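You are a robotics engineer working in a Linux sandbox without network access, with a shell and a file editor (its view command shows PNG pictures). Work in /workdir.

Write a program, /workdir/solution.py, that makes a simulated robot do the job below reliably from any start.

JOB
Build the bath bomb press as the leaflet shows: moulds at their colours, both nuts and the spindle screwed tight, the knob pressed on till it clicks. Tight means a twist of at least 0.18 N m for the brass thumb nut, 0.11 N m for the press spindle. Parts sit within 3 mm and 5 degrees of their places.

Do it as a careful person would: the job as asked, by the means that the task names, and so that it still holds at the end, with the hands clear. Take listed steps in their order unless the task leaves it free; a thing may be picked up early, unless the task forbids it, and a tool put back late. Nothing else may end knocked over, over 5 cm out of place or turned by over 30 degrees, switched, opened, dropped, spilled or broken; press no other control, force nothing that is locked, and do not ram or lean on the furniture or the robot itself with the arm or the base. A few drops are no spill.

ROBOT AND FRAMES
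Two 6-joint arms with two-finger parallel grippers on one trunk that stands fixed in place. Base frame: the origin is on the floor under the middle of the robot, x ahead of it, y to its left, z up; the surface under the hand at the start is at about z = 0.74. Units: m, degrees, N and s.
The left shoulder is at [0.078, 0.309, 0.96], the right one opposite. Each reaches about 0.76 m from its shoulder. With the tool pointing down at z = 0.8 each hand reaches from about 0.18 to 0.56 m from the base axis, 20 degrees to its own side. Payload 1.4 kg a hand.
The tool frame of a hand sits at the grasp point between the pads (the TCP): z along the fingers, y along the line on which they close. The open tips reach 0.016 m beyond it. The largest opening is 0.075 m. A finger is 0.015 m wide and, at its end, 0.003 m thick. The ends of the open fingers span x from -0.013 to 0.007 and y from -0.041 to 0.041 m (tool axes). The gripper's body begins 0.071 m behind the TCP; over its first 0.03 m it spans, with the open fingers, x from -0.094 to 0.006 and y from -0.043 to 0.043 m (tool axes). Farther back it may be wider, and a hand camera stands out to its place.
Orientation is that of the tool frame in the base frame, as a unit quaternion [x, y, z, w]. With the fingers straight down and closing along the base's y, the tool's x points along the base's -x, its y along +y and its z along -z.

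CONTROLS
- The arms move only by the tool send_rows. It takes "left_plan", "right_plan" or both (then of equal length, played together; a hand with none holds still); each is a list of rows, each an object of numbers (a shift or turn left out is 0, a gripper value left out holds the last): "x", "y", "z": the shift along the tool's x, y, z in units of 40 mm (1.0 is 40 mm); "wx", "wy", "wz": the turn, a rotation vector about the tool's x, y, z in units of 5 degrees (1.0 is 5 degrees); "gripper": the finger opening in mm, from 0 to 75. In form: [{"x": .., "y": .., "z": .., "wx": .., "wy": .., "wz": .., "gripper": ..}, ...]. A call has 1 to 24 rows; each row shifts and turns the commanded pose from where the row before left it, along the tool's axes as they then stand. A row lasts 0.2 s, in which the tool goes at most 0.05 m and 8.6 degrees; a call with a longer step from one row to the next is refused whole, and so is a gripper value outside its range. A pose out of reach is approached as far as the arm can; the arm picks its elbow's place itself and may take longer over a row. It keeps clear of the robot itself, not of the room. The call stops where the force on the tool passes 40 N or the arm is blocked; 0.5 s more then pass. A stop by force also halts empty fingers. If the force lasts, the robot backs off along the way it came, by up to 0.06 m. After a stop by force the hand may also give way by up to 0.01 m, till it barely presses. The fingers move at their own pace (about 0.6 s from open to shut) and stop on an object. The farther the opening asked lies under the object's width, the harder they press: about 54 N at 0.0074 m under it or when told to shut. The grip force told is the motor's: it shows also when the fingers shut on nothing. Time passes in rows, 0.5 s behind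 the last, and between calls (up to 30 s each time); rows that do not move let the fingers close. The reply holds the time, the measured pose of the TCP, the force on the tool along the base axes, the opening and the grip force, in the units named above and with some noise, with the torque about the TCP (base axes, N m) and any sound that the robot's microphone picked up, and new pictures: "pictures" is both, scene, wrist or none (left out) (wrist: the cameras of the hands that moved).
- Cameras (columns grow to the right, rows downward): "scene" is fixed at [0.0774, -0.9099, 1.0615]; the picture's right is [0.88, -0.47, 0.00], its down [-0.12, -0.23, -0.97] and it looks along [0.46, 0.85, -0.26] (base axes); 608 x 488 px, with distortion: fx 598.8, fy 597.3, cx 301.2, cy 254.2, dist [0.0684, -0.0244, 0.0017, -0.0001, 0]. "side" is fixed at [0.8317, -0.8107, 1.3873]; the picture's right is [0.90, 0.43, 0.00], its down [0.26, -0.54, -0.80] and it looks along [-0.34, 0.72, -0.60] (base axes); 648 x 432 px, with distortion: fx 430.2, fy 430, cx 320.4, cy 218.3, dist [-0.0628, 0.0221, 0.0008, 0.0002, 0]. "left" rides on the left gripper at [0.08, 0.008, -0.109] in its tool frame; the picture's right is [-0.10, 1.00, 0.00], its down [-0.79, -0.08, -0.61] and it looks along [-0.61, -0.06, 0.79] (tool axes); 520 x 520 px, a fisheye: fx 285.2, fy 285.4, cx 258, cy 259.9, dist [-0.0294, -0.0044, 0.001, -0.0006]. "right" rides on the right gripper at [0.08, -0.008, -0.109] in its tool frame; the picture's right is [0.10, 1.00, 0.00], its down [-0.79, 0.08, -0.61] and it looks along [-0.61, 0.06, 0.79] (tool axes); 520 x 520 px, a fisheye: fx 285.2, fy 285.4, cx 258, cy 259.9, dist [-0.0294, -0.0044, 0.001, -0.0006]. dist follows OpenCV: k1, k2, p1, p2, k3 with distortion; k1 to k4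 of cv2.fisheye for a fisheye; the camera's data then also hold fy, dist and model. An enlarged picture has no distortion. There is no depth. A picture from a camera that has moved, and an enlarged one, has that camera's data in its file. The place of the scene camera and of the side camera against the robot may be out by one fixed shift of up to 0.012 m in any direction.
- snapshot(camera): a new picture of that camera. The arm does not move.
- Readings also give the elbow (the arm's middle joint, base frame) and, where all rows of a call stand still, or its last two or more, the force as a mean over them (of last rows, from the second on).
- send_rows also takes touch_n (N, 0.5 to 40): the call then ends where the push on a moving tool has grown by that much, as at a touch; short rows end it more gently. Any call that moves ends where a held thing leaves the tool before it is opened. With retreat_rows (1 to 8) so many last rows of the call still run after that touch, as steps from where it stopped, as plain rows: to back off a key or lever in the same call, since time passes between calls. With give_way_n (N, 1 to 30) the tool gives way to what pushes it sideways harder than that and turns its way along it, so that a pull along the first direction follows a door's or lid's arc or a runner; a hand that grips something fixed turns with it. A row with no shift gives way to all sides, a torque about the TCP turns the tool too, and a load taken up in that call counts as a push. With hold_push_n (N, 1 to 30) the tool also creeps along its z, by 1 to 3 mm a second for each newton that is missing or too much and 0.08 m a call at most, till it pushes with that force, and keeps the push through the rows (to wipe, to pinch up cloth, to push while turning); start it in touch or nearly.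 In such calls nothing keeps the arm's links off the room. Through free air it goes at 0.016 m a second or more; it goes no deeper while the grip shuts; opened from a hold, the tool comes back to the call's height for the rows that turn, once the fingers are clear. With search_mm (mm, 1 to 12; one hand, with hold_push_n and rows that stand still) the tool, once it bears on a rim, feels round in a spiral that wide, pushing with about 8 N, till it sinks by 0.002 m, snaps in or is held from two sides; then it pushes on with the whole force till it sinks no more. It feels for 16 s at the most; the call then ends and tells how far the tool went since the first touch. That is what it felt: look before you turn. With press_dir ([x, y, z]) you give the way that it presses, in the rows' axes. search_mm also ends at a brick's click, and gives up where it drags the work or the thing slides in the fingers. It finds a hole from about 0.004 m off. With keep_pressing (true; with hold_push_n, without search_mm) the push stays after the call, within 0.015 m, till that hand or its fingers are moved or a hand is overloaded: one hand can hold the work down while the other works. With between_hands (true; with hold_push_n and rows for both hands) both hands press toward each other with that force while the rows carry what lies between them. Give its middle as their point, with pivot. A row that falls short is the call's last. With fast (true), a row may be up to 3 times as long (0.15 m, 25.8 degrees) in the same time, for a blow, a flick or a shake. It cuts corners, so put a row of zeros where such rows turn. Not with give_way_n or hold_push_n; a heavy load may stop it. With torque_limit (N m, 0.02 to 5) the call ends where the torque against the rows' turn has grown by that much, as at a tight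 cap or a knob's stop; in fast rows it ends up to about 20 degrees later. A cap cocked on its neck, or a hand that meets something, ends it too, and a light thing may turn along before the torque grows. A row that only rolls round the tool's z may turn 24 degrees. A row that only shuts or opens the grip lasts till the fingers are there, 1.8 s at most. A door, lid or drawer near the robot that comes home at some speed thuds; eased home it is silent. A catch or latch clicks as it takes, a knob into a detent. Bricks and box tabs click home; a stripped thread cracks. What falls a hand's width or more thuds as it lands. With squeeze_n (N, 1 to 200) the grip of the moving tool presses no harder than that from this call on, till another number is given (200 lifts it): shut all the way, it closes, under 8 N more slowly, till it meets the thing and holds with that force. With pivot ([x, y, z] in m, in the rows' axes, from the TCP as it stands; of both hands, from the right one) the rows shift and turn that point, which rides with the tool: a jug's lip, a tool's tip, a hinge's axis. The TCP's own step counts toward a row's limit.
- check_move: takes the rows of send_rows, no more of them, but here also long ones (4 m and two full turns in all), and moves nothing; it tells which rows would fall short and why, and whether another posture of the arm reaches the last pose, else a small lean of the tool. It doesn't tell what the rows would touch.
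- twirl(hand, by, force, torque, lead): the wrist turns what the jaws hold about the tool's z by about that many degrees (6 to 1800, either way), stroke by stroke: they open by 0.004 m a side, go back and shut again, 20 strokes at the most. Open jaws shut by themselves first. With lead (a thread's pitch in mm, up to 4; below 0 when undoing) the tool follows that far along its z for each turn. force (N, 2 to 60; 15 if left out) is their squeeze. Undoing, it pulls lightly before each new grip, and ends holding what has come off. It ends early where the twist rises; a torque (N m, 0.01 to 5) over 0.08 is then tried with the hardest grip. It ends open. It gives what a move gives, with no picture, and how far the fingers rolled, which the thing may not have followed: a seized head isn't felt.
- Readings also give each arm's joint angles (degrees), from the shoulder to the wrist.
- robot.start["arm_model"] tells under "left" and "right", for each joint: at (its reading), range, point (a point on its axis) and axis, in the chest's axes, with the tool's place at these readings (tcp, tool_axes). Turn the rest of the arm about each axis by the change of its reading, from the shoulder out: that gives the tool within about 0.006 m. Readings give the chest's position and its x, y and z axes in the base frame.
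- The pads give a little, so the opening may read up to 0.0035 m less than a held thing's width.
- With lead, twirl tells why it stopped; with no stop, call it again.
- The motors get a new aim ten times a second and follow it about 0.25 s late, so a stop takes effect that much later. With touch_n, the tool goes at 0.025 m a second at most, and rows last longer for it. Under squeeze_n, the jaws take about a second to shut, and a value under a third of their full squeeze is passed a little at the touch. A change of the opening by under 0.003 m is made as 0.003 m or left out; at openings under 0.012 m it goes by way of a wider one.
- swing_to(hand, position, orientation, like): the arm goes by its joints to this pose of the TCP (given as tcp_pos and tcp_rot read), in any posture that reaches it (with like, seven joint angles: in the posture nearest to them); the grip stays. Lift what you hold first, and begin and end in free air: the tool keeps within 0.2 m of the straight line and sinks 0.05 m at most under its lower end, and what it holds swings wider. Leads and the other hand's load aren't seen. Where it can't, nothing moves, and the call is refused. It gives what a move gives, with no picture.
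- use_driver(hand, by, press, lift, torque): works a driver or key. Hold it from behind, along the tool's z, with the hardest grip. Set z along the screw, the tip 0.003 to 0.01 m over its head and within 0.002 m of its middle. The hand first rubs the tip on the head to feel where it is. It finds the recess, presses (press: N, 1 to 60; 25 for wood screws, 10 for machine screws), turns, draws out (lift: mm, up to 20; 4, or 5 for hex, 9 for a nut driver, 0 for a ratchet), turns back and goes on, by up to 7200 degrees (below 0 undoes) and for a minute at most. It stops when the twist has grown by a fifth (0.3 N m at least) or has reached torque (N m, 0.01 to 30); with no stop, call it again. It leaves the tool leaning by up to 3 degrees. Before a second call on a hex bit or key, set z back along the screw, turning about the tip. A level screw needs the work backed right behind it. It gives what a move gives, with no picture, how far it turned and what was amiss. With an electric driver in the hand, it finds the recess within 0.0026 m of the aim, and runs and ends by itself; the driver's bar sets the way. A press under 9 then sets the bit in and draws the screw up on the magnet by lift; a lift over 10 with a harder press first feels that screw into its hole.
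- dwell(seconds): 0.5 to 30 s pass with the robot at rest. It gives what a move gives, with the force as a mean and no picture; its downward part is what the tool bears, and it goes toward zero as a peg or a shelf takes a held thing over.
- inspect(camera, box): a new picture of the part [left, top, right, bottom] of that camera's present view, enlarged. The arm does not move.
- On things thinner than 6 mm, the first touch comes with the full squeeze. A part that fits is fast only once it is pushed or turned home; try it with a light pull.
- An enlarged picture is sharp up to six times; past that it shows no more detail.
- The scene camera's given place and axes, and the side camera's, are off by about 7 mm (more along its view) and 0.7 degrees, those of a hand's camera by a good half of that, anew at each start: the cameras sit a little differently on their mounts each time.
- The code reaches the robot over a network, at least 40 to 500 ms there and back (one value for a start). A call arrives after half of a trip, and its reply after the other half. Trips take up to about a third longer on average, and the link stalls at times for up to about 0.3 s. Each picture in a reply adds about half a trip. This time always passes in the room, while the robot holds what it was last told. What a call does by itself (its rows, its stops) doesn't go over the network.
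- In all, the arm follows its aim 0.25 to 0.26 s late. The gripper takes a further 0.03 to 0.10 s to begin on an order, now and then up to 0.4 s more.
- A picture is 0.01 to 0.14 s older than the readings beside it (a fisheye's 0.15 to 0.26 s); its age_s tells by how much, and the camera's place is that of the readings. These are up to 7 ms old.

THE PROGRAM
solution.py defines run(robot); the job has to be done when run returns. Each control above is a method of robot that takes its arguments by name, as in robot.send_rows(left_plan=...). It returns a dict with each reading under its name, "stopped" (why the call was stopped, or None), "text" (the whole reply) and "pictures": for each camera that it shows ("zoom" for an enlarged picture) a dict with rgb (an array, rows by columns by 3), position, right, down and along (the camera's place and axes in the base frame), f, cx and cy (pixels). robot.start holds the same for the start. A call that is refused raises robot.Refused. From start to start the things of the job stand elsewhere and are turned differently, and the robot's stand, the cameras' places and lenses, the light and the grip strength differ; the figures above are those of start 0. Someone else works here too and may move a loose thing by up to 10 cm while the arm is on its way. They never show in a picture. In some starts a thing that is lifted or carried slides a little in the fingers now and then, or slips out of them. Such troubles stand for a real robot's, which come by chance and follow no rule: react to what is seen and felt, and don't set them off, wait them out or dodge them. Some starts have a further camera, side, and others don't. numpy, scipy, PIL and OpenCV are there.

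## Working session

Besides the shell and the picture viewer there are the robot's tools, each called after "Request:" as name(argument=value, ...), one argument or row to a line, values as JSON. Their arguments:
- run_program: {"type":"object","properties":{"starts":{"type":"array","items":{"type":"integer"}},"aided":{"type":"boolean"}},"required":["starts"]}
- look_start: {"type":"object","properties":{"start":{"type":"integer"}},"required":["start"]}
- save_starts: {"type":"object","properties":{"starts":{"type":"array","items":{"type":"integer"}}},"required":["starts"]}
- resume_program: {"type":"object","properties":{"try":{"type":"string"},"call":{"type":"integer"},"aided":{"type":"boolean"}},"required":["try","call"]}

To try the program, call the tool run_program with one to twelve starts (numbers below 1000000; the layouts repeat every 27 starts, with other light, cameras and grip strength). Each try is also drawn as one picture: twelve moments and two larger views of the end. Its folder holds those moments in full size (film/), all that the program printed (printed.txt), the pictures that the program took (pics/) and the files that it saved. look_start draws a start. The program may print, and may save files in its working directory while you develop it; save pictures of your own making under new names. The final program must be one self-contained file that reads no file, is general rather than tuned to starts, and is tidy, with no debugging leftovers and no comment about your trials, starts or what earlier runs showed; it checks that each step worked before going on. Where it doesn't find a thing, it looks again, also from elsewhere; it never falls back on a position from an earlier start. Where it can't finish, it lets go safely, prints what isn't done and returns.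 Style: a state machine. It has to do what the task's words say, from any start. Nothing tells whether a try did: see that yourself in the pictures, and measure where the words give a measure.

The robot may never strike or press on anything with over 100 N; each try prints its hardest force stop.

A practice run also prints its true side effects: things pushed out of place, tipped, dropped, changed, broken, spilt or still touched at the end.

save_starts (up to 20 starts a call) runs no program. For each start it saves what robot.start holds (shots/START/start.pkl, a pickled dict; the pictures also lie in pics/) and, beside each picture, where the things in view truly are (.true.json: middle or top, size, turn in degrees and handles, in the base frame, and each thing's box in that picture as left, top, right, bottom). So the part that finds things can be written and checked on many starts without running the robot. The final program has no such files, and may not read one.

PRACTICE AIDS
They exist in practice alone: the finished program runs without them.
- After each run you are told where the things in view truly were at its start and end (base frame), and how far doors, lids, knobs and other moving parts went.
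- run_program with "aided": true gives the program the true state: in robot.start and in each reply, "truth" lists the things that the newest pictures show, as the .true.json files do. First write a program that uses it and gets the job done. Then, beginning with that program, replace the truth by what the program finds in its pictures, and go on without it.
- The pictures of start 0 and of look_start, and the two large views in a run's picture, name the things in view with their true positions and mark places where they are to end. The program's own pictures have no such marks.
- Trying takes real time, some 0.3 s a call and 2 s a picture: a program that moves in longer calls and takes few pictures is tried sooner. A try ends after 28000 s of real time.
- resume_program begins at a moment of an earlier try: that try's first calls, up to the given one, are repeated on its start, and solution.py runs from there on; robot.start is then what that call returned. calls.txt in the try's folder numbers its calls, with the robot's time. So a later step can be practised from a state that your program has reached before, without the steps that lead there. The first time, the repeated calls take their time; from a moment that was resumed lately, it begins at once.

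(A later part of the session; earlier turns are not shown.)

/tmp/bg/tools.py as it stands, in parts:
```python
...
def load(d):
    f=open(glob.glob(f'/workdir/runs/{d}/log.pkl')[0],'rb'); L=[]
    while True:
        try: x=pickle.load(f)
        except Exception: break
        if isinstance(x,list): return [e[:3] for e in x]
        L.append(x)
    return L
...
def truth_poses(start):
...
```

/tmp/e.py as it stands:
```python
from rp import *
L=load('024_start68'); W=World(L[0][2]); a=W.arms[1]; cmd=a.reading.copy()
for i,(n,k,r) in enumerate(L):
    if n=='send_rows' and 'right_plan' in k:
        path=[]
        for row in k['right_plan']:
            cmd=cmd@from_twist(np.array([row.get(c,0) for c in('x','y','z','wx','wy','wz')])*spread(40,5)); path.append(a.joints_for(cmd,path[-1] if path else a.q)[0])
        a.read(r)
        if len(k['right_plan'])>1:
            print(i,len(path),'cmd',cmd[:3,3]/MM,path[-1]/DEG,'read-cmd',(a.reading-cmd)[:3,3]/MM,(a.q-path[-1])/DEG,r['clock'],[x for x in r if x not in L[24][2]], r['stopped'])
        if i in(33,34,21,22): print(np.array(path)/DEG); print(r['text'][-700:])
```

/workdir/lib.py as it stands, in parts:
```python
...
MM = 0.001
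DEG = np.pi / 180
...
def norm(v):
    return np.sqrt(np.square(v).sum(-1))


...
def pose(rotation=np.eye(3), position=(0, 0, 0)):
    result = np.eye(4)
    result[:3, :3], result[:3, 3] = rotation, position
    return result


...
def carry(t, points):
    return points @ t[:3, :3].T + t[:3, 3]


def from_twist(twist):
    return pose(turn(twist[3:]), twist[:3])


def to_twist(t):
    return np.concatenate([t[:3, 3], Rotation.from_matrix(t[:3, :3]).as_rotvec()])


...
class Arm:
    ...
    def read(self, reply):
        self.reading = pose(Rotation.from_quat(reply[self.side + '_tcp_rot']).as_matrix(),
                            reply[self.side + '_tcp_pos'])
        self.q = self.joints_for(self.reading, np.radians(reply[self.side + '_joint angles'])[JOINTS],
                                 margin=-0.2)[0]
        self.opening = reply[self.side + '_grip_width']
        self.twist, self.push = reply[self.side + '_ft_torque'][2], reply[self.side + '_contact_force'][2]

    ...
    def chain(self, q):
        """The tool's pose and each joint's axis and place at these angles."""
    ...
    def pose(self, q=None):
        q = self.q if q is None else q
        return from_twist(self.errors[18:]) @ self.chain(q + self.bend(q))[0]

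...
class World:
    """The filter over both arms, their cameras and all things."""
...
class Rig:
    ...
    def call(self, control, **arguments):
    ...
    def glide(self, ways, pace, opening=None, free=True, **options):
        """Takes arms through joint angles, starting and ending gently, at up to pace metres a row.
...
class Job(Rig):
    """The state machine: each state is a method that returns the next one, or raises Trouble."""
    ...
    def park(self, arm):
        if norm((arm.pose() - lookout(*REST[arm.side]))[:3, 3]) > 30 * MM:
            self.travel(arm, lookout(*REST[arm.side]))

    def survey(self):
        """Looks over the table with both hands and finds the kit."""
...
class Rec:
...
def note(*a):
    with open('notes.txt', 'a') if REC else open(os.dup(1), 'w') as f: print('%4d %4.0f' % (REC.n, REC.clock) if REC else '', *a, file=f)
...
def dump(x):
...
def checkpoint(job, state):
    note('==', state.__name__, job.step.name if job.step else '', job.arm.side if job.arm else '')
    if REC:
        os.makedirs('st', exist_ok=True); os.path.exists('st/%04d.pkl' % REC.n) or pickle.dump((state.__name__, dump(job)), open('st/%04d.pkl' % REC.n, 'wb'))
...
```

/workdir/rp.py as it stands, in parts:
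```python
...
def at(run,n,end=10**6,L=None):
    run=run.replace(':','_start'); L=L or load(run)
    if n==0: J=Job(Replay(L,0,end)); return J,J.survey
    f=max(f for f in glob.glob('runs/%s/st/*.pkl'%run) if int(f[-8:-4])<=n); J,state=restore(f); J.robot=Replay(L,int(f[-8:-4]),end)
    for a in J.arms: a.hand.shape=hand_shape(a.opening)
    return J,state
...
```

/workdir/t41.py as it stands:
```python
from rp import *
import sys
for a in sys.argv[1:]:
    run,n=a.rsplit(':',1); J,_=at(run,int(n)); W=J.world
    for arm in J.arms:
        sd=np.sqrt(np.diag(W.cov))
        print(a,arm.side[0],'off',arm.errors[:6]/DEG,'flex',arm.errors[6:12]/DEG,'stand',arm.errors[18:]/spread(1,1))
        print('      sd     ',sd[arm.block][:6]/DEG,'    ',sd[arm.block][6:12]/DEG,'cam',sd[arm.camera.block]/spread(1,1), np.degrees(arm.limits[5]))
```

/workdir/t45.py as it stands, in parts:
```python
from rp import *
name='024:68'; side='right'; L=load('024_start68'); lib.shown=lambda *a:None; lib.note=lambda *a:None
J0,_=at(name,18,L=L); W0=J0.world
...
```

```bash
cd /workdir; sed -i "s/L=load('024_start68')/import sys; L=load(sys.argv[1])/; /if i in(33,34,21,22)/d" /tmp/e.py; cp /tmp/e.py t46.py; sed -i "s/name='024:68'; side='right'; L=load('024_start68')/import sys; name=sys.argv[1]; side='right'; L=load(name.replace(':','_start'))/" t45.py; for s in 41 56; do grep "TROUBLE\|series\|stopped" runs/025_start$s/notes.txt | cut -c1-200; ./py t46.py 025_start$s | tail -n +7 | cut -c1-250; ./py t41.py 025:$s:18 | grep " r "; done; (./py t45.py 025:41 > /tmp/a41 & ./py t45.py 025:56 > /tmp/a56; wait); cut -c1-150 /tmp/a41 /tmp/a56
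```

```text
  21   64 series A fast
  33   71   stopped: stopped in row 2 (right hand): the force on the tool passed its limit at 40 N (the readings are from after the stop); the commanded pose is now the measured one
  33   71 TROUBLE stopped in row 2 (right hand): the force on the tool passed its limit at 40 N (the readings are from after the stop); the commanded pose is now the measured one
  33   71 series rise
  45   82 TROUBLE the right hand is held up
  47   89 series A slow
  58   97 series C fast
  69  105 series B fast
20 12 cmd [ 298.01 -432.66  976.08] [-24.49   0.59 104.27  66.32  91.78 -22.78] read-cmd [ 4.09 -1.24  1.02] [-0.04  0.58 -0.84 -0.09 -0.3  -0.15] 59.1 ['clock', 'left_tcp_pos', 'left_tcp_rot', 'left_contact_force', 'left_ft_torque', 'left_grip_width
21 19 cmd [580.23 -66.53 859.22] [ 17.86  60.52  44.54  62.53  82.57 109.81] read-cmd [-4.23 -1.87 -2.72] [-0.08 -0.74  1.87 -0.41 -0.12  0.05] 63.9 ['clock', 'left_tcp_pos', 'left_tcp_rot', 'left_contact_force', 'left_ft_torque', 'left_grip_width', 
32 6 cmd [580.18 -68.42 907.86] [ 17.78  61.53  31.5   74.19  82.95 109.56] read-cmd [33.72 11.42 12.34] [ -0.    -2.4    5.37 -13.19  -0.23   0.29] 70.3 ['clock', 'left_tcp_pos', 'left_tcp_rot', 'left_contact_force', 'left_ft_torque', 'left_grip_wid
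33 10 cmd [614.07 -56.26 923.64] [ 17.78  58.63  37.29  60.63  82.46 110.04] read-cmd [ -2.77  -2.54 -34.74] [-0.    2.02  2.81 -2.04  0.55 -0.08] 71.3 ['clock', 'left_tcp_pos', 'left_tcp_rot', 'left_contact_force', 'left_ft_torque', 'left_grip_width
44 18 cmd [ 299.94 -433.21  988.25] [-25.72  -0.7  102.64  67.36  89.42 -23.76] read-cmd [ 0.76 -1.39  3.95] [ 1.34  2.24 -2.96  2.84  2.71  0.72] 80.4 ['clock', 'left_tcp_pos', 'left_tcp_rot', 'left_contact_force', 'left_ft_torque', 'left_grip_width
45 4 cmd [ 302.21 -435.82 1004.01] [-25.82   0.65  97.71  71.45  89.6  -24.23] read-cmd [ 1.69 -2.68  4.69] [ 1.14  1.82 -2.73  2.17  2.69  0.75] 81.8 ['clock', 'left_tcp_pos', 'left_tcp_rot', 'left_contact_force', 'left_ft_torque', 'left_grip_width'
46 24 cmd [ 570.12 -129.25  894.69] [11.41 53.72 48.67 65.44 82.13 89.66] read-cmd [ -7.22  -4.85 -20.99] [-0.13  1.45  1.38  0.13  0.78 -0.54] 87.4 ['clock', 'left_tcp_pos', 'left_tcp_rot', 'left_contact_force', 'left_ft_torque', 'left_grip_width', 
47 6 cmd [586.74 -59.31 879.62] [ 18.05  58.69  44.62  60.95  81.48 110.07] read-cmd [-10.14  -5.99 -23.32] [-0.14  0.63  3.05 -0.41  0.46 -0.29] 89.2 ['clock', 'left_tcp_pos', 'left_tcp_rot', 'left_contact_force', 'left_ft_torque', 'left_grip_width'
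58 11 cmd [ 570.93 -309.31  884.41] [-11.67  56.26  48.55  69.07  70.94  73.2 ] read-cmd [  0.47  -5.49 -14.31] [-0.01  1.    0.62 -1.37  2.02 -0.16] 96.7 ['clock', 'left_tcp_pos', 'left_tcp_rot', 'left_contact_force', 'left_ft_torque', 'left_grip_wi
69 14 cmd [ 305.23 -130.06 1005.01] [ 17.31   2.6  100.69  72.88  72.68  70.98] read-cmd [-0.33 -0.74 -3.21] [-0.01  2.43 -1.88  2.53  0.23  0.17] 104.8 ['clock', 'left_tcp_pos', 'left_tcp_rot', 'left_contact_force', 'left_ft_torque', 'left_grip_widt
80 13 cmd [ 320.55 -446.27  974.12] [-25.91   3.66 101.44  63.24  89.99 -24.02] read-cmd [-2.75 -1.23 -2.32] [ 1.04  2.12 -1.58  2.2   2.8   0.65] 112.6 ['clock', 'left_tcp_pos', 'left_tcp_rot', 'left_contact_force', 'left_ft_torque', 'left_grip_widt
025:41:18 r off [-0.32 -0.97  0.42  8.98 -2.31 -2.02] flex [0.   0.02 0.23 0.4  1.24 0.  ] stand [ 14.43  -1.31 -11.12  -0.33  -0.15  -0.3 ]
  21   64 series A fast
  32   71 series rise
  45   87 series A slow
  56   95 series C fast
  67  102 series B fast
20 12 cmd [ 300.71 -433.77  977.25] [-24.36   0.9  103.63  66.32  91.8  -22.82] read-cmd [ 0.29  0.57 -0.25] [ 0.12 -0.01  0.07 -0.06 -0.02  0.04] 59.7 ['clock', 'left_tcp_pos', 'left_tcp_rot', 'left_contact_force', 'left_ft_torque', 'left_grip_width
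21 19 cmd [583.94 -67.16 863.25] [ 17.7   60.61  43.64  62.5   82.52 109.62] read-cmd [-1.44 -0.14 -3.15] [ 0.03  0.28  0.04  0.18 -0.01 -0.07] 64.3 ['clock', 'left_tcp_pos', 'left_tcp_rot', 'left_contact_force', 'left_ft_torque', 'left_grip_width', 
32 7 cmd [574.59 -73.46 907.75] [ 17.34  56.93  40.47  69.5   82.41 109.21] read-cmd [-1.79  0.26 -3.75] [ 0.08  0.05  0.63 -0.14 -0.    0.19] 70.7 ['clock', 'left_tcp_pos', 'left_tcp_rot', 'left_contact_force', 'left_ft_torque', 'left_grip_width', '
43 18 cmd [ 303.29 -434.33  978.48] [-24.35   0.96 103.27  66.08  91.63 -22.76] read-cmd [-1.89  0.33  0.62] [-0.04 -0.25  0.12  0.29  0.11  0.06] 79.4 ['clock', 'left_tcp_pos', 'left_tcp_rot', 'left_contact_force', 'left_ft_torque', 'left_grip_width
44 24 cmd [ 558.7  -135.59  911.49] [10.83 56.02 40.   75.97 81.53 89.59] read-cmd [-1.3  -1.11 -3.29] [-0.04  0.12  0.41  0.02  0.18  0.09] 85.0 ['clock', 'left_tcp_pos', 'left_tcp_rot', 'left_contact_force', 'left_ft_torque', 'left_grip_width', 'le
45 8 cmd [583.23 -66.13 861.13] [ 17.86  60.85  43.58  62.51  82.65 109.6 ] read-cmd [-1.43 -1.37 -3.93] [-0.11  0.34  0.08  0.25 -0.07  0.02] 87.2 ['clock', 'left_tcp_pos', 'left_tcp_rot', 'left_contact_force', 'left_ft_torque', 'left_grip_width', '
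56 13 cmd [ 564.39 -311.41  869.13] [-11.56  57.02  49.94  68.87  72.46  73.06] read-cmd [ 0.21 -1.79  0.97] [-0.08 -0.2   0.02 -0.    0.42  0.21] 94.6 ['clock', 'left_tcp_pos', 'left_tcp_rot', 'left_contact_force', 'left_ft_torque', 'left_grip_width
67 13 cmd [ 307.1  -130.36  992.21] [ 17.46   4.06 101.82  71.41  73.16  70.86] read-cmd [ 0.5  -1.14 -0.31] [-0.31 -0.    0.12 -0.06 -0.13 -0.08] 102.4 ['clock', 'left_tcp_pos', 'left_tcp_rot', 'left_contact_force', 'left_ft_torque', 'left_grip_widt
78 13 cmd [ 309.56 -421.36  971.74] [-22.14   8.43  97.14  72.93  90.09 -23.78] read-cmd [-0.06  0.86 -0.24] [-0.    0.11 -0.06  0.16 -0.27  0.03] 109.7 ['clock', 'left_tcp_pos', 'left_tcp_rot', 'left_contact_force', 'left_ft_torque', 'left_grip_widt
025:56:18 r off [-0.2  -0.31  0.16  0.72  0.49  1.51] flex [0.   0.03 0.2  0.35 0.94 0.  ] stand [ 4.81  0.38 -1.61  0.13 -0.86  0.07]
22 63.9 [ 17.  59.  46.  62.  82. 109.] tcp [-19.28  -8.91 -11.73] rot [-0.6   2.55 -0.07] dq [-0.22 -0.02  2.43  0.37 -0.15 -0.22] ba0.76 ba0.98 pl0.
24 64.8 [ 17.  59.  45.  62.  82. 109.] tcp [-5.64 -3.49 -2.48] rot [-0.14  0.81 -0.06] dq [-0.16 -0.08  0.64  0.32 -0.1  -0.12] ba0.81 ba0.97 pl0.98
26 65.7 [ 17.  59.  45.  62.  82. 109.] tcp [-3.24 -2.27 -2.41] rot [-0.14  0.8  -0.03] dq [-0.12  0.12  0.26  0.46 -0.1  -0.1 ] ba0.83 ba0.97 pl0.97
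28 66.6 [ 17.  59.  45.  62.  82. 109.] tcp [-2.83 -1.7  -2.34] rot [-0.14  0.77 -0.04] dq [-0.08  0.14  0.21  0.44 -0.09 -0.05] ba0.81 ba0.98 pl0.96
30 67.5 [ 17.  59.  45.  62.  82. 109.] tcp [-2.64 -1.32 -2.19] rot [-0.14  0.78 -0.03] dq [-0.05  0.16  0.15  0.48 -0.09 -0.03] ba0.82 ba0.98 pl0.95
34 71.3 [ 17.  60.  40.  58.  83. 109.] tcp [-5.25 -1.22 -5.36] rot [ 0.29 -0.83  0.01] dq [ 0.08 -0.18  1.52 -2.11 -0.02  0.04] ba0.79 ba0.94 pl0.94
36 72.3 [ 17.  61.  39.  60.  82. 109.] tcp [4.03 2.17 7.31] rot [ 0.51 -1.61  0.05] dq [ 0.07 -0.54 -0.26 -0.89 -0.01  0.03] ba0.85 ba0.90 pl0.95
38 73.2 [ 17.  60.  40.  60.  82. 109.] tcp [-0.61  0.88 -4.91] rot [-0.18  0.75  0.09] dq [ 0.08  0.52 -0.02  0.25 -0.05 -0.  ] ba0.85 ba0.95 pl0.96
40 74.2 [ 17.  60.  40.  60.  82. 109.] tcp [-1.96  0.34 -4.89] rot [-0.18  0.75  0.09] dq [ 0.08  0.41  0.17  0.18 -0.05 -0.01] ba0.84 ba0.95 pl0.96
42 75.1 [ 17.  60.  40.  60.  82. 109.] tcp [-2.23  0.22 -4.68] rot [-0.19  0.75  0.09] dq [ 0.07  0.37  0.19  0.21 -0.04 -0.02] ba0.84 ba0.95 pl0.96
48 89.2 [ 17.  59.  47.  60.  81. 109.] tcp [ 5.14  0.78 -0.23] rot [-0.21  0.8   0.02] dq [-0.11  0.65 -1.17  1.27 -0.04 -0.1 ] ba0.82 ba0.97 pl0.95
50 90.1 [ 17.  59.  47.  60.  81. 109.] tcp [-0.82 -1.25 -0.57] rot [-0.19  0.77 -0.  ] dq [-0.09  0.17 -0.23  0.84 -0.04 -0.09] ba0.83 ba0.99 pl0.96
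52 91.0 [ 17.  59.  47.  60.  81. 109.] tcp [-2.26 -1.41 -0.67] rot [-0.19  0.79 -0.01] dq [-0.07  0.07 -0.02  0.76 -0.05 -0.06] ba0.83 ba0.98 pl0.96
54 92.0 [ 17.  59.  47.  60.  81. 109.] tcp [-2.82 -1.3  -0.77] rot [-0.18  0.75 -0.  ] dq [-0.04  0.03  0.08  0.68 -0.05 -0.04] ba0.84 ba0.98 pl0.95
56 92.9 [ 17.  59.  47.  60.  81. 109.] tcp [-2.84 -1.08 -0.96] rot [-0.18  0.78 -0.  ] dq [-0.02  0.05  0.07  0.67 -0.06 -0.02] ba0.82 ba0.97 pl0.95
59 96.7 [-12.  57.  49.  67.  72.  73.] tcp [-0.59  9.01 -2.35] rot [0.19 0.58 0.24] dq [ 0.8   0.21  0.25 -0.05 -0.13  0.58] ba0.73 tu0.90 ba0.88 nu0
61 97.6 [-12.  57.  48.  68.  72.  72.] tcp [-0.57  7.33 -2.22] rot [0.21 0.43 0.21] dq [ 0.64  0.19  0.26 -0.13 -0.16  0.45] ba0.72 tu0.90 ba0.88 nu0
63 98.5 [-12.  57.  48.  68.  72.  72.] tcp [-0.42  5.9  -2.18] rot [0.2  0.39 0.2 ] dq [ 0.52  0.21  0.21 -0.1  -0.15  0.34] ba0.69 tu0.90 ba0.89 nu0
65 99.4 [-12.  57.  48.  68.  72.  72.] tcp [-0.32  4.8  -2.23] rot [0.22 0.39 0.19] dq [ 0.43  0.24  0.16 -0.05 -0.15  0.25] ba0.71 tu0.89 ba0.90 nu0
67 100.3 [-12.  57.  48.  68.  72.  72.] tcp [-0.49  4.09 -2.24] rot [0.2  0.38 0.18] dq [ 0.37  0.24  0.16 -0.05 -0.14  0.19] ba0.70 tu0.90 ba0.90 nu
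70 104.8 [17.  5. 98. 75. 72. 71.] tcp [36.14  5.19 28.04] rot [ 1.76 -9.16 -0.1 ] dq [-0.55 -1.05 -5.56 -2.67  0.91 -0.31] ba0.66 tu0.82 ba0.94 nu0.7
72 105.7 [17.  5. 98. 75. 72. 71.] tcp [19.12 -0.45  9.83] rot [ 0.97 -2.94 -0.13] dq [-0.7   0.44 -2.76 -0.65  0.01 -0.57] ba0.80 ba0.98 nu0.70 nu0.8
74 106.6 [17.  4. 99. 75. 72. 71.] tcp [ 1.6  -1.29 -4.83] rot [ 0.02  0.29 -0.14] dq [-0.18  0.47  0.52 -0.69 -0.08 -0.06] ba0.87 ba0.92 nu0.80 pl0.7
76 107.5 [17.  4. 99. 75. 72. 71.] tcp [ 1.21 -0.42 -4.32] rot [ 0.04  0.27 -0.13] dq [-0.09  0.42  0.47 -0.65 -0.11  0.02] ba0.87 ba0.93 nu0.81 pl0.7
78 108.5 [17.  4. 99. 75. 72. 71.] tcp [ 1.1   0.2  -3.57] rot [ 0.02  0.28 -0.12] dq [-0.03  0.41  0.35 -0.52 -0.11  0.08] ba0.86 ba0.94 nu0.82 pl0.7
22 64.3 [ 17.  60.  43.  62.  82. 109.] tcp [-0.92 -3.1  -3.35] rot [0.   0.38 0.1 ] dq [-0.25  0.22  0.25 -0.06 -0.17 -0.34] ba0.75 ba0.99 pl0.96
24 65.2 [ 17.  60.  43.  62.  82. 109.] tcp [-0.78 -2.09 -1.82] rot [-0.    0.21  0.1 ] dq [-0.16  0.09  0.18 -0.03 -0.1  -0.25] ba0.75 ba0.99 pl0.95
26 66.0 [ 17.  60.  43.  62.  82. 109.] tcp [-0.5  -1.44 -1.75] rot [-0.    0.17  0.11] dq [-0.11  0.11  0.13 -0.05 -0.08 -0.21] ba0.75 ba0.99 pl0.93
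28 66.8 [ 17.  60.  43.  62.  82. 109.] tcp [-0.26 -0.95 -1.65] rot [-0.01  0.18  0.11] dq [-0.08  0.14  0.06 -0.   -0.08 -0.18] ba0.76 ba0.99 pl0.95
30 67.8 [ 17.  60.  43.  62.  82. 109.] tcp [-0.38 -0.68 -1.58] rot [-0.    0.18  0.1 ] dq [-0.06  0.13  0.07 -0.01 -0.08 -0.15] ba0.76 ba0.99 pl0.94
33 70.7 [ 17.  56.  41.  69.  82. 109.] tcp [-1.33  0.88 -1.16] rot [-0.05  0.18  0.25] dq [ 0.13  0.08  0.05  0.07 -0.03 -0.12] ba0.87 ba0.95 pl0.96
35 71.5 [ 17.  57.  41.  69.  82. 109.] tcp [-1.1   0.98 -1.26] rot [-0.04  0.18  0.26] dq [ 0.13  0.11  0.03  0.06 -0.04 -0.13] ba0.87 ba0.94 pl0.95
37 72.3 [ 17.  57.  41.  69.  82. 109.] tcp [-1.03  1.05 -1.23] rot [-0.04  0.18  0.25] dq [ 0.13  0.11  0.02  0.06 -0.04 -0.11] ba0.87 ba0.91 pl0.96
39 73.2 [ 17.  57.  40.  69.  82. 109.] tcp [-1.18  1.15 -1.22] rot [-0.06  0.15  0.25] dq [ 0.15  0.1   0.04  0.04 -0.01 -0.1 ] ba0.87 ba0.92 pl0.96
41 74.0 [ 17.  57.  40.  69.  82. 109.] tcp [-0.95  1.16 -1.18] rot [-0.05  0.17  0.24] dq [ 0.14  0.11  0.01  0.07 -0.02 -0.1 ] ba0.86 ba0.93 pl0.96
46 87.2 [ 17.  61.  43.  62.  82. 109.] tcp [ 0.26 -0.3  -2.05] rot [-0.12  0.4   0.11] dq [-0.03  0.27 -0.14  0.29 -0.03 -0.14] ba0.76 ba0.98 pl0.95
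48 88.0 [ 17.  61.  43.  62.  82. 109.] tcp [-1.02 -0.56 -2.05] rot [-0.11  0.39  0.11] dq [-0.02  0.16  0.06  0.19 -0.03 -0.13] ba0.77 ba0.99 pl0.96
50 88.9 [ 17.  61.  43.  62.  82. 109.] tcp [-1.23 -0.45 -2.04] rot [-0.12  0.41  0.11] dq [-0.    0.15  0.07  0.22 -0.03 -0.11] ba0.76 ba0.99 pl0.96
52 89.7 [ 17.  61.  43.  62.  82. 109.] tcp [-1.47 -0.41 -2.08] rot [-0.13  0.36  0.11] dq [ 0.01  0.13  0.13  0.14 -0.01 -0.1 ] ba0.76 ba0.98 pl0.96
54 90.5 [ 17.  61.  43.  62.  82. 109.] tcp [-1.37 -0.26 -2.05] rot [-0.13  0.36  0.11] dq [ 0.02  0.14  0.11  0.15  0.   -0.1 ] ba0.76 ba0.98 pl0.96
57 94.6 [-12.  56.  49.  68.  72.  73.] tcp [-1.79  0.03 -1.11] rot [ 0.16  0.07 -0.07] dq [-0.06 -0.06  0.42 -0.24 -0.14  0.01] ba0.64 tu0.91 ba0.99 
59 95.5 [-12.  56.  50.  68.  72.  73.] tcp [-0.46 -0.1  -1.11] rot [ 0.2   0.12 -0.05] dq [-0.05  0.09  0.16 -0.08 -0.16  0.01] ba0.63 tu0.90 ba0.99 
61 96.3 [-12.  56.  50.  68.  72.  73.] tcp [-0.49  0.1  -1.17] rot [ 0.19  0.11 -0.06] dq [-0.04  0.07  0.19 -0.12 -0.16  0.03] ba0.64 tu0.91 ba0.99 
63 97.1 [-12.  56.  50.  68.  72.  73.] tcp [-0.54  0.47 -0.89] rot [ 0.05  0.02 -0.08] dq [ 0.01 -0.01  0.24 -0.22 -0.05  0.09] ba0.64 tu0.93 ba0.99 
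65 98.0 [-12.  56.  50.  68.  72.  73.] tcp [-0.02  0.28 -0.88] rot [ 0.05  0.02 -0.07] dq [ 0.01  0.04  0.14 -0.17 -0.04  0.09] ba0.64 tu0.94 ba0.99 
68 102.4 [ 17.   4. 101.  71.  73.  70.] tcp [2.59 2.98 0.19] rot [-0.04  0.02 -0.39] dq [ 0.11  0.37 -0.36 -0.13  0.03  0.52] ba0.84 ba0.98 nu0.89 pl
70 103.2 [ 17.   4. 101.  71.  73.  70.] tcp [ 1.69  0.09 -0.2 ] rot [-0.03  0.15 -0.12] dq [-0.07  0.29 -0.22  0.06 -0.01  0.05] ba0.84 ba0.98 nu0.89
72 104.0 [ 17.   4. 101.  71.  73.  70.] tcp [ 1.04 -0.17 -0.5 ] rot [-0.    0.13 -0.11] dq [-0.08  0.19 -0.07 -0.01 -0.03  0.03] ba0.83 ba0.99 nu0.89
74 104.9 [ 17.   4. 101.  71.  73.  70.] tcp [ 0.5  -0.03 -0.7 ] rot [-0.01  0.07 -0.11] dq [-0.05  0.1   0.04 -0.09 -0.01  0.07] ba0.83 ba0.98 nu0.88
76 105.7 [ 17.   4. 101.  71.  73.  70.] tcp [ 0.54 -0.26 -0.41] rot [ 0.    0.11 -0.11] dq [-0.08  0.11 -0.01 -0.01 -0.03  0.03] ba0.84 ba1.00 nu0.86
```

```bash
cd /workdir && cp lib.py solution.py && cat >> solution.py <<'E'
def run(robot):
    global REC
    REC = Rec(robot); REC.state = ''; job = Job(REC); REC.job = job; job.survey(); checkpoint(job, job.choose)
    a = job.right; job.park(job.left)
    def go(q, pace=30 * MM):
        q = np.array(q) * DEG
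        try:
            job.glide({a: [q]}, pace, free=False)
        except Trouble as t: note('TROUBLE', t)
        r = job.call('send_rows', right_plan=[{}])
        note('  ', q / DEG, (a.q - q) / DEG, (a.reading - a.chain(q)[0])[:3, 3] / MM, r['right_contact_force'], [v for k, v in r.items() if 'allow' in k])
    note('q4 sweep, elbow bent')
    for q4 in (60, 66, 70, 73, 76, 79, 82, 85, 79, 73, 66, 60):
        go([10, 10, 92, q4, 83, 70]); job.call('snapshot', camera='right')
    note('q3 sweep')
    go([10, 30, 65, 40, 83, 100])
    for q3 in (50, 44, 40, 36, 33, 30, 27, 36, 44):
        go([15, 80 - 0.6 * q3, q3, 40, 83, 109]); job.call('snapshot', camera='right')
    note('both')
    for q4 in (50, 60, 64, 68, 72, 76, 68, 60):
        go([15, 52, 38, q4, 83, 109]); job.call('snapshot', camera='right')
    job.park(a)
E
```

```text
(no output)
```

Request:
run_program(
  starts=[41],
  aided=true,
)

```text
start 41: the program ran to its end; ended at 138 s after 109 calls; force stops 3, the hardest at 40 N; side effects: none; picture: runs/026_start41/film.png
truly, at the start (base frame, m): press base middle [0.469, -0.065, 0.81], turned -94.0 degrees; pink lower mould middle [0.461, 0.166, 0.759], turned -90.0 degrees; mould sleeve middle [0.627, 0.417, 0.766], turned 120.0 degrees; pink upper mould middle [0.545, 0.25, 0.762], turned -90.0 degrees; yellow lower mould middle [0.461, 0.334, 0.759], turned -90.0 degrees; mould sleeve middle [0.644, 0.272, 0.77], turned -21.0 degrees; yellow upper mould middle [0.545, 0.166, 0.762], turned -90.0 degrees; teal lower mould middle [0.461, 0.25, 0.759], turned -90.0 degrees; mould sleeve middle [0.629, 0.166, 0.77], turned -90.0 degrees; teal upper mould middle [0.545, 0.334, 0.762], turned -90.0 degrees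; wide press plate middle [0.59, -0.07, 0.761], turned -90.0 degrees; red head bar middle [0.657, -0.07, 0.763], turned -90.0 degrees; stop tube middle [0.56, -0.3, 0.775], turned -90.0 degrees; stop tube middle [0.609, -0.511, 0.771], turned -68.0 degrees; brass thumb nut middle [0.48, -0.295, 0.751], turned -90.0 degrees; brass thumb nut middle [0.451, -0.356, 0.752], turned 179.0 degrees
truly, at the end (base frame, m): press base middle [0.469, -0.065, 0.81], turned -94.0 degrees; pink lower mould middle [0.461, 0.166, 0.759], turned -90.0 degrees; mould sleeve middle [0.627, 0.417, 0.766], turned 120.0 degrees; pink upper mould middle [0.545, 0.25, 0.762], turned -90.0 degrees; yellow lower mould middle [0.461, 0.334, 0.759], turned -90.0 degrees; mould sleeve middle [0.644, 0.272, 0.77], turned -21.0 degrees; yellow upper mould middle [0.545, 0.166, 0.762], turned -90.0 degrees; teal lower mould middle [0.461, 0.25, 0.759], turned -90.0 degrees; mould sleeve middle [0.629, 0.166, 0.77], turned -90.0 degrees; teal upper mould middle [0.545, 0.334, 0.762], turned -90.0 degrees; wide press plate middle [0.59, -0.07, 0.761], turned -90.0 degrees; red head bar middle [0.657, -0.07, 0.763], turned -90.0 degrees; stop tube middle [0.56, -0.3, 0.775], turned -90.0 degrees; stop tube middle [0.609, -0.511, 0.771], turned -68.0 degrees; brass thumb nut middle [0.48, -0.295, 0.751], turned -90.0 degrees; brass thumb nut middle [0.451, -0.356, 0.752], turned 179.0 degrees
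```

```bash
cd /workdir; cat runs/026_start41/notes.txt | awk '$1>18' | cut -c1-220; ./py t45.py 026:41 | cut -c1-150
```

```text
  19   57 q4 sweep, elbow bent
  21   62    [10. 10. 92. 60. 83. 70.] [-0.07 -0.03  0.2   0.21 -0.09 -0.07] [-1.55 -0.47 -1.02] [-0.1, -0.6, 0.6] [[40.0, -200.0]]
  24   64    [10. 10. 92. 66. 83. 70.] [ 0.06 -0.17  0.11  0.18 -0.16  0.08] [-1.45  0.61  0.49] [1.7, 0.0, 0.0] [[40.0, -200.0]]
  27   66    [10. 10. 92. 70. 83. 70.] [ 0.09 -0.24  0.23  0.07  0.01 -0.22] [-1.63  0.14  0.19] [1.2, 0.6, -0.1] [[40.0, -200.0]]
  30   69    [10. 10. 92. 73. 83. 70.] [ 0.19 -0.39  0.23  0.29 -0.02  0.05] [-2.65  0.67  0.99] [-0.1, 0.1, 0.0] [[40.0, -200.0]]
  33   71    [10. 10. 92. 76. 83. 70.] [ 0.17 -0.43  0.32  0.12 -0.17  0.05] [-2.36  1.    1.05] [0.4, -1.1, 1.1] [[40.0, -200.0]]
  36   73    [10. 10. 92. 79. 83. 70.] [ 0.15 -0.29  0.13  0.32  0.02  0.2 ] [-2.09  0.43  0.96] [0.2, 0.4, 0.7] [[40.0, -200.0]]
  39   76    [10. 10. 92. 82. 83. 70.] [ 0.24 -0.33  0.16 -1.87  0.08  0.13] [ 6.33  2.15 -0.06] [0.0, 0.6, -0.1] [[40.0, -200.0]]
  42   78    [10. 10. 92. 85. 83. 70.] [ 0.29 -0.39  0.33 -4.89  0.01  0.18] [17.56  4.65 -2.33] [0.6, -0.5, -1.4] [[40.0, -200.0]]
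  45   80    [10. 10. 92. 79. 83. 70.] [ 0.21 -0.2   0.08  0.02  0.07  0.18] [-0.79  0.83  0.56] [-0.4, -0.2, -0.4] [[40.0, -200.0]]
  48   83    [10. 10. 92. 73. 83. 70.] [ 0.14 -0.19  0.17  0.07  0.06  0.11] [-1.25  0.47  0.19] [0.2, 0.6, 0.1] [[40.0, -200.0]]
  51   85    [10. 10. 92. 66. 83. 70.] [ 0.12 -0.34  0.15  0.04  0.06  0.04] [-1.15  0.41  1.09] [0.5, 0.5, 0.2] [[40.0, -200.0]]
  54   88    [10. 10. 92. 60. 83. 70.] [ 0.15 -0.26  0.08  0.28  0.02  0.05] [-1.85  0.63  0.88] [0.4, 0.3, 1.1] [[40.0, -200.0]]
  55   88 q3 sweep
  57   92    [ 10.  30.  65.  40.  83. 100.] [ 0.06 -0.1  -0.19  0.03  0.03  0.07] [0.03 0.53 2.31] [-0.4, 0.4, 0.5] [[10.0, -130.0]]
  59   95    [ 15.  50.  50.  40.  83. 109.] [ 0.03 -0.29  0.73 -0.54 -0.   -0.03] [-0.55  0.18 -0.64] [-3.4, -0.8, -1.5] [[0.0, -30.0]]
  62   97    [ 15.   53.6  44.   40.   83.  109. ] [ 0.05  0.15 -0.86  0.33  0.02 -0.09] [0.89 0.75 3.57] [-2.2, -0.8, -0.9] [[0.0, -20.0]]
  65   99    [ 15.  56.  40.  40.  83. 109.] [ 0.13 -0.09  0.26 -0.23  0.05 -0.09] [-0.48  1.36 -0.35] [-4.1, -1.0, -1.9] [[0.0, -20.0]]
  68  101    [ 15.   58.4  36.   40.   83.  109. ] [0.17 0.37 3.57 0.24 0.19 0.05] [ -8.66  -0.84 -31.3 ] [-18.6, -4.6, -6.1] [[0.0, -10.0]]
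  70  103   stopped: stopped in row 2 (right hand): the force on the tool passed its limit at 40 N (the readings are from after the stop); the commanded pose is now the measured one
  70  103 TROUBLE stopped in row 2 (right hand): the force on the tool passed its limit at 40 N (the readings are from after the stop); the commanded pose is now the measured one
  71  103    [ 15.   60.2  33.   40.   83.  109. ] [0.05 1.2  8.57 0.5  0.09 0.05] [-21.93  -5.52 -77.42] [7.1, 2.0, 0.2] [[0.0, -20.0]]
  73  105   stopped: stopped in row 6 (right hand): the force on the tool passed its limit at 40 N (the readings are from after the stop); the commanded pose is now the measured one
  73  105 TROUBLE stopped in row 6 (right hand): the force on the tool passed its limit at 40 N (the readings are from after the stop); the commanded pose is now the measured one
  74  107    [ 15.  62.  30.  40.  83. 109.] [-0.03  1.53  7.88  1.61 -0.09 -0.03] [-22.21  -6.   -79.65] [3.2, 0.5, 0.5] [[0.0, -10.0]]
  76  108   stopped: stopped in row 5 (right hand): the force on the tool passed its limit at 40 N (the readings are from after the stop); the commanded pose is now the measured one
  76  108 TROUBLE stopped in row 5 (right hand): the force on the tool passed its limit at 40 N (the readings are from after the stop); the commanded pose is now the measured one
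  77  109    [ 15.   63.8  27.   40.   83.  109. ] [-0.13  1.69 12.59 -0.39 -0.36  0.17] [ -28.68   -8.26 -109.6 ] [6.5, 2.6, -0.4] [[0.0, -20.0]]
  80  112    [ 15.   58.4  36.   40.   83.  109. ] [-0.25 -0.67  3.58  1.21  0.16 -0.18] [ -9.86  -6.04 -22.6 ] [-17.2, -3.8, -5.5] [[0.0, -10.0]]
  83  114    [ 15.   53.6  44.   40.   83.  109. ] [-0.2   1.46 -1.29  1.43  0.15 -0.18] [  0.29  -2.65 -11.03] [5.6, 2.0, 0.4] [[0.0, -20.0]]
  84  114 both
  86  117    [ 15.  52.  38.  50.  83. 109.] [-0.22 -0.34 -0.53  0.65  0.13 -0.32] [-0.38 -2.89  5.37] [-2.6, -0.5, -1.9] [[0.0, -10.0]]
  89  119    [ 15.  52.  38.  60.  83. 109.] [-0.34 -0.95  0.22  0.02 -0.06 -0.22] [ 0.02 -3.51  8.1 ] [-0.2, -0.6, -0.3] [[0.0, -10.0]]
  92  122    [ 15.  52.  38.  64.  83. 109.] [-0.29 -0.74  0.31  0.16  0.03 -0.08] [-0.51 -3.3   5.04] [2.3, 1.5, 0.7] [[0.0, -10.0]]
  95  124    [ 15.  52.  38.  68.  83. 109.] [-0.24 -0.69 -0.09 -2.76  0.17 -0.11] [10.71 -0.14 12.29] [-1.3, -0.9, -2.4] [[0.0, -10.0]]
  98  126    [ 15.  52.  38.  72.  83. 109.] [-0.27 -0.73 -0.11 -6.37  0.05 -0.22] [23.81  3.45 18.61] [0.3, 0.8, -0.8] [[0.0, -10.0]]
 101  129    [ 15.  52.  38.  76.  83. 109.] [ -0.26  -1.33   0.87 -10.4    0.11  -0.24] [36.21  6.74 23.87] [-5.4, -0.5, -3.7] [[0.0, -10.0]]
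 104  131    [ 15.  52.  38.  68.  83. 109.] [-0.23 -1.03  0.22 -3.11  0.38 -0.05] [11.31 -0.54 14.19] [-2.0, -1.1, -1.0] [[0.0, -10.0]]
 107  134    [ 15.  52.  38.  60.  83. 109.] [-0.22 -0.19 -0.96  0.62  0.35 -0.22] [ 1.12 -3.11  6.4 ] [3.6, 1.7, 0.6] [[0.0, -10.0]]
 108  134   route right 0.97 0.0
22 61.6 [ 9.  9. 92. 60. 82. 69.] tcp [ 3.51 -3.42  1.08] rot [ 0.18  0.6  -0.04] dq [-0.47  0.67 -0.86  0.79 -0.3  -0.4 ] ba0.83 tu0.65 ba0.99 nu0.86
25 64.1 [10.  9. 92. 66. 82. 70.] tcp [ 0.95 -1.29  0.12] rot [0.07 0.49 0.07] dq [-0.16  0.39 -0.37  0.48 -0.14 -0.22] ba0.84 tu0.65 ba0.99 nu0.80 nu
28 66.4 [10.  9. 92. 70. 83. 69.] tcp [-0.06  0.13 -0.1 ] rot [0.29 0.42 0.07] dq [-0.05  0.24 -0.12  0.26 -0.35 -0.12] ba0.85 tu0.62 ba0.99 nu0.84 nu
31 68.7 [10.  9. 92. 73. 82. 70.] tcp [-1.21  0.04 -1.16] rot [ 0.23  0.05 -0.06] dq [-0.03 -0.11  0.35 -0.23 -0.23  0.  ] ba0.87 tu0.87 ba0.99 nu0.83
34 71.0 [10.  9. 92. 76. 82. 70.] tcp [-0.08  0.45 -0.74] rot [ 0.15  0.11 -0.  ] dq [ 0.01  0.09  0.08 -0.08 -0.17 -0.01] ba0.88 ba0.98 nu0.82 nu0.90
37 73.3 [10.  9. 92. 79. 83. 70.] tcp [-0.06  0.98 -0.55] rot [0.3  0.11 0.07] dq [ 0.05  0.1   0.07 -0.1  -0.3  -0.08] ba0.87 ba0.98 nu0.81 nu0.89 pl
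40 75.6 [10.  9. 92. 80. 83. 70.] tcp [ 0.39  0.24 -1.02] rot [ 0.23  0.   -0.02] dq [-0.04  0.08  0.14 -0.25 -0.21 -0.06] ba0.86 ba0.95 nu0.82 nu0.86
43 77.9 [10.  9. 92. 80. 83. 70.] tcp [ 1.07  0.52 -0.21] rot [ 0.11  0.02 -0.11] dq [-0.02  0.16 -0.11 -0.06 -0.13  0.07] ba0.85 ba0.95 nu0.81 nu0.87
46 80.4 [10.  9. 92. 79. 83. 70.] tcp [-0.53  1.02 -0.28] rot [0.18 0.02 0.05] dq [ 0.08 -0.03  0.11 -0.09 -0.19  0.  ] ba0.87 ba0.97 nu0.79 nu0.89 pl
49 82.9 [10.  9. 92. 73. 83. 70.] tcp [-0.68  1.07 -0.25] rot [0.15 0.12 0.1 ] dq [ 0.11  0.03  0.06  0.01 -0.17 -0.  ] ba0.87 tu0.81 ba0.99 nu0.84 nu
52 85.4 [10.  9. 92. 66. 83. 70.] tcp [0.24 0.77 1.37] rot [0.1  0.51 0.09] dq [ 0.04  0.31 -0.5   0.67 -0.19 -0.04] ba0.84 tu0.65 ba0.99 nu0.76 nu0.8
55 87.9 [10.  9. 92. 60. 83. 70.] tcp [-0.38  0.54  1.42] rot [0.1  0.45 0.02] dq [ 0.02  0.16 -0.4   0.65 -0.18  0.02] ba0.84 tu0.63 ba0.99 nu0.88 pl
60 94.6 [ 15.  49.  50.  39.  83. 108.] tcp [-11.61  -4.36  -2.38] rot [ 0.05  0.17 -0.07] dq [-0.08 -0.89  1.79 -0.61 -0.09 -0.  ] ba0.73 ba0.81 nu0.
63 96.7 [ 15.  53.  43.  40.  83. 108.] tcp [-9.35 -2.79 -3.45] rot [-0.03  0.13 -0.02] dq [ 0.01 -0.49  1.34 -0.6  -0.   -0.  ] ba0.72 ba0.80 nu0.67 
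66 98.8 [ 15.  55.  40.  39.  83. 108.] tcp [-6.26 -0.81 -4.03] rot [-0.09  0.17  0.03] dq [ 0.1  -0.16  0.89 -0.47  0.07  0.02] ba0.74 ba0.77 nu0.69 
69 100.9 [ 15.  58.  39.  40.  83. 109.] tcp [-5.66  0.02 -5.46] rot [-0.08  0.36  0.04] dq [ 0.14  0.06  0.79 -0.43  0.03  0.08] ba0.78 ba0.81 nu0.69
72 103.4 [ 15.  61.  41.  40.  83. 109.] tcp [11.25  5.71 27.53] rot [ 1.03 -4.33  0.19] dq [ 0.22 -1.46 -1.18 -1.81  0.12 -0.02] ba0.79 ba0.78 nu0.71
75 106.6 [ 14.  63.  37.  41.  82. 108.] tcp [-6.26  0.84 -3.67] rot [-0.21  0.43  0.22] dq [ 0.22 -0.05  0.61 -0.03  0.07 -0.05] ba0.76 ba0.73 nu0.71
78 109.0 [ 14.  65.  39.  39.  82. 109.] tcp [1.31 2.8  2.08] rot [-0.02 -0.27  0.19] dq [ 0.2  -0.06 -0.25  0.03  0.07 -0.02] ba0.77 ba0.71 nu0.69 nu
81 111.9 [ 14.  57.  39.  41.  83. 108.] tcp [-1.04  2.84 -5.43] rot [-0.13  0.35  0.29] dq [ 0.25  0.42  0.18 -0.23  0.   -0.06] ba0.80 ba0.79 nu0.73
84 114.2 [ 14.  55.  42.  41.  83. 108.] tcp [ 8.84  4.35 11.48] rot [ 0.36 -2.1   0.25] dq [ 0.17 -0.18 -1.05 -0.91  0.12 -0.15] ba0.77 ba0.76 nu0.74
87 116.7 [ 14.  51.  37.  50.  83. 108.] tcp [-1.12  1.19 -5.77] rot [0.06 0.24 0.18] dq [ 0.11  0.36  0.44 -0.56 -0.14 -0.02] ba0.74 ba0.77 nu0.75 pl
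90 119.4 [ 14.  51.  38.  59.  82. 108.] tcp [ 1.07  2.59 -4.58] rot [-0.28  0.35  0.07] dq [ 0.23  0.49 -0.01 -0.11  0.22  0.1 ] ba0.75 tu0.13 ba0.77
93 121.7 [ 14.  51.  38.  64.  83. 108.] tcp [ 0.99  0.76 -5.42] rot [-0.06  0.53  0.23] dq [ 0.02  0.55  0.09 -0.1  -0.12 -0.18] ba0.77 tu0.56 ba0.82
96 124.0 [ 14.  51.  37.  65.  83. 108.] tcp [ 0.05 -0.1  -5.34] rot [-0.06  0.3   0.17] dq [-0.01  0.4   0.3  -0.37 -0.06 -0.18] ba0.79 tu0.61 ba0.81
99 126.3 [ 14.  51.  37.  65.  83. 108.] tcp [ 1.91  0.43 -4.76] rot [-0.12 -0.01  0.15] dq [ 0.02  0.45  0.17 -0.57  0.08 -0.16] ba0.78 tu0.60 ba0.82
102 128.8 [ 14.  50.  38.  65.  83. 108.] tcp [ 3.14  0.73 -3.37] rot [-0.08 -0.21  0.2 ] dq [ 0.02  0.43 -0.02 -0.58  0.09 -0.2 ] ba0.77 tu0.60 ba0.8
105 131.3 [ 14.  50.  38.  64.  83. 108.] tcp [-1.07  0.24 -3.99] rot [-0.03  0.4   0.22] dq [ 0.03  0.26  0.26 -0.09 -0.11 -0.16] ba0.78 tu0.59 ba0.8
108 133.9 [ 14.  51.  37.  60.  83. 108.] tcp [-2.27  0.84 -4.3 ] rot [-0.17  0.36  0.03] dq [ 0.15  0.17  0.4  -0.17  0.1   0.08] ba0.76 tu0.30 ba0.7
```

```bash
cd /workdir && ls runs | tr '\n' ' '; ls -d runs/*/log.pkl | wc -l; cat > t47.py <<'E'
# calibrate arms against the truth from the survey pictures
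from rp import *
import sys
out={}
for d in sys.argv[1:]:
    L=load(d)[:19]; W=World(L[0][2]); lib.note=lambda *a:None
    J,_=at(d.replace('_start',':'),18,L=L); W=J.world
    T=truth_poses(int(d.split('start')[1])); A=[];B=[]
    for k,p in T:
        if k in('base','plate','bar'): continue
        c=[t for t in W.things if t.name==k]
        if not c: continue
        t=min(c,key=lambda t:norm(t.pose()[:3,3]-p[:3,3]))
        if t.pose()[2,2]>0.99 and norm(t.pose()[:3,3]-p[:3,3])<0.035: A.append(t.pose()[:3,3]); B.append(p[:3,3])
    A,B=np.array(A),np.array(B); a,b=A.mean(0),B.mean(0); R=Rotation.align_vectors(B-b,A-a)[0].as_matrix(); G=pose(R,b-R@a)
    print(d,len(A),'G',(b-a)/MM,to_twist(G)[3:]/DEG,'rms',norm(carry(G,A)-B).mean()/MM)
    for arm in W.arms:
        arm.errors[12:18]=0; arm.errors[18:]=to_twist(G@from_twist(arm.errors[18:])); arm.read(L[0][2])
        e=arm.pose()-arm.reading
        print('   ',arm.side[0],'off',arm.errors[:6]/DEG,'start q',arm.q/DEG,'err',e[:3,3]/MM)
        arm.camera=arm.hand=None; out[d,arm.side]=dump(arm)
pickle.dump(out,open('/tmp/arms.pkl','wb'))
E
./py t47.py 020_start27 020_start29 020_start36 020_start51 022_start28 023_start55 023_start56 023_start68 023_start73 026_start41 2>&1 | tail -40
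```

```text
003_start0 004_start0 005_start0 005_start13 006_start0 006_start1 006_start2 006_start3 006_start4 007_start0 008_start0 009_start27 009_start28 009_start29 009_start32 009_start33 009_start36 009_start41 009_start43 009_start46 009_start49 009_start51 009_start52 010_start16 010_start2 010_start5 010_start6 011_start16 011_start5 012_start0 012_start16 012_start5 012_start6 013_start0 014_start0 015_start0 016_start0 017_start0 018_start0 019_start0 020_start27 020_start29 020_start36 020_start51 021_start0 022_start27 022_start28 022_start29 022_start51 023_start55 023_start56 023_start68 023_start73 024_start68 025_start41 025_start56 026_start41 55
020_start27 13 G [5.03 5.05 1.27] [0.05 0.53 0.72] rms 1.1432751687703178
    l off [ 0.24 -0.01 -0.79 -3.88 -0.92 -1.89] start q [-27.77   5.76  96.1   77.72  90.56 -27.43] err [-0.08  7.17  4.14]
    r off [-0.12 -0.15  0.11 -0.08  1.16 -0.01] start q [-38.98   3.96 104.39  71.22  90.54 -38.87] err [1.16 2.67 1.37]
020_start29 12 G [3.26 2.34 0.36] [-0.12  0.31  0.26] rms 0.9929127098156564
    l off [ 0.01  0.34 -0.39 -2.95 -0.97  1.26] start q [-27.62   5.8  102.28  71.5   90.56 -27.52] err [0.02 3.48 4.69]
    r off [-0.2  -0.3   0.15  0.5   0.59  1.95] start q [13.4   9.67 97.62 72.63 89.67 13.5 ] err [-0.59 -1.58  0.57]
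020_start36 12 G [15.1   2.5   1.29] [0.   0.33 0.03] rms 1.0179539459975104
    l off [ 0.09 -0.3  -0.37  1.14  1.54 -0.67] start q [-27.76   5.87 102.42  71.43  90.51 -27.76] err [-0.86 -3.41  2.5 ]
    r off [-0.05 -0.39  0.07 -1.94 -1.    1.15] start q [-39.     4.04  96.75  78.87  90.77 -38.88] err [ 0.68 -2.18 -0.3 ]
020_start51 13 G [-9.95 -2.87  1.54] [-0.09 -0.07 -0.39] rms 1.3259342676269719
    l off [-0.14  0.1  -0.21 -4.02  0.82  0.54] start q [-27.12   5.78 102.34  71.47  90.56 -26.9 ] err [-1.16  4.96  3.77]
    r off [-0.17 -0.64  0.21  1.8  -0.25  1.22] start q [-39.6    3.81 104.18  71.74  90.52 -39.61] err [3.85 9.78 2.06]
022_start28 13 G [11.91 -7.08  1.24] [ 0.11  0.4  -0.29] rms 1.0677756768954805
    l off [-0.1  -0.54 -0.18  1.93 -0.9   0.65] start q [-20.77   6.15 102.19  71.47  90.53 -20.76] err [ 0.69 -5.95  1.83]
    r off [-0.08 -0.12  0.27  2.9   1.88  0.7 ] start q [  8.16   2.8  105.18  71.64  89.82   8.28] err [-0.33 -2.14  2.68]
023_start55 13 G [ 13.18 -13.75   3.71] [ 0.51  0.63 -0.46] rms 1.9343000910168968
    l off [-0.24 -0.48 -0.74  3.05 -1.09  0.72] start q [-20.62   5.93 102.59  71.71  90.7  -20.62] err [ 1.78 -6.63 -0.79]
    r off [-0.02 -0.22  0.23  2.91  1.9   0.77] start q [-46.34   3.61  98.61  77.28  90.47 -46.35] err [ 3.76 13.38  2.39]
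023_start56 13 G [15.82  3.9   0.47] [-0.02  0.57  0.18] rms 0.9950999312487548
    l off [ 0.05  0.2  -0.58 -2.13 -1.05  1.32] start q [-27.3    5.14  93.23  81.22  90.56 -27.18] err [1.02 1.97 4.13]
    r off [-0.07 -0.05  0.11  0.5   0.39  1.46] start q [-39.11   3.9   97.31  78.44  90.61 -39.11] err [3.06 4.69 3.12]
023_start68 13 G [19.46  0.03  0.46] [-0.07  0.44 -0.25] rms 1.027950920072485
    l off [ 0.02  0.36 -0.28  0.78  0.26 -2.79] start q [-27.72   5.95 102.18  71.77  90.72 -27.72] err [ 1.61 -1.77  4.69]
    r off [-0.24 -1.06  0.44  8.99 -2.52 -2.18] start q [18.44 16.14 89.   74.13 89.64 18.55] err [ -1.34 -12.03   2.73]
023_start73 12 G [ 18.54 -14.52   5.98] [ 0.62 -0.57 -0.46] rms 5.553274169235852
    l off [ 0.64 -0.92 -1.39  4.95  2.47  1.62] start q [-22.39   5.69 102.51  71.55  90.63 -22.27] err [  3.07  -6.26 -18.52]
    r off [ 0.32 -0.17  0.08 -2.67  0.91  0.51] start q [ 11.06   6.6  101.23  72.35  89.73  11.05] err [-4.03  5.54  0.18]
026_start41 13 G [24.39  3.23  0.97] [-0.1   0.28  0.04] rms 1.0915992895950453
    l off [ 0.15  0.37 -0.42  1.09  0.   -2.79] start q [-27.67   5.55 102.67  71.66  90.72 -27.67] err [ 1.75 -2.73  4.16]
    r off [-0.14 -0.63  0.41  8.87 -2.06 -1.51] start q [18.68 16.52 88.51 74.24 89.64 18.8 ] err [ -2.85 -13.59   0.78]
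```

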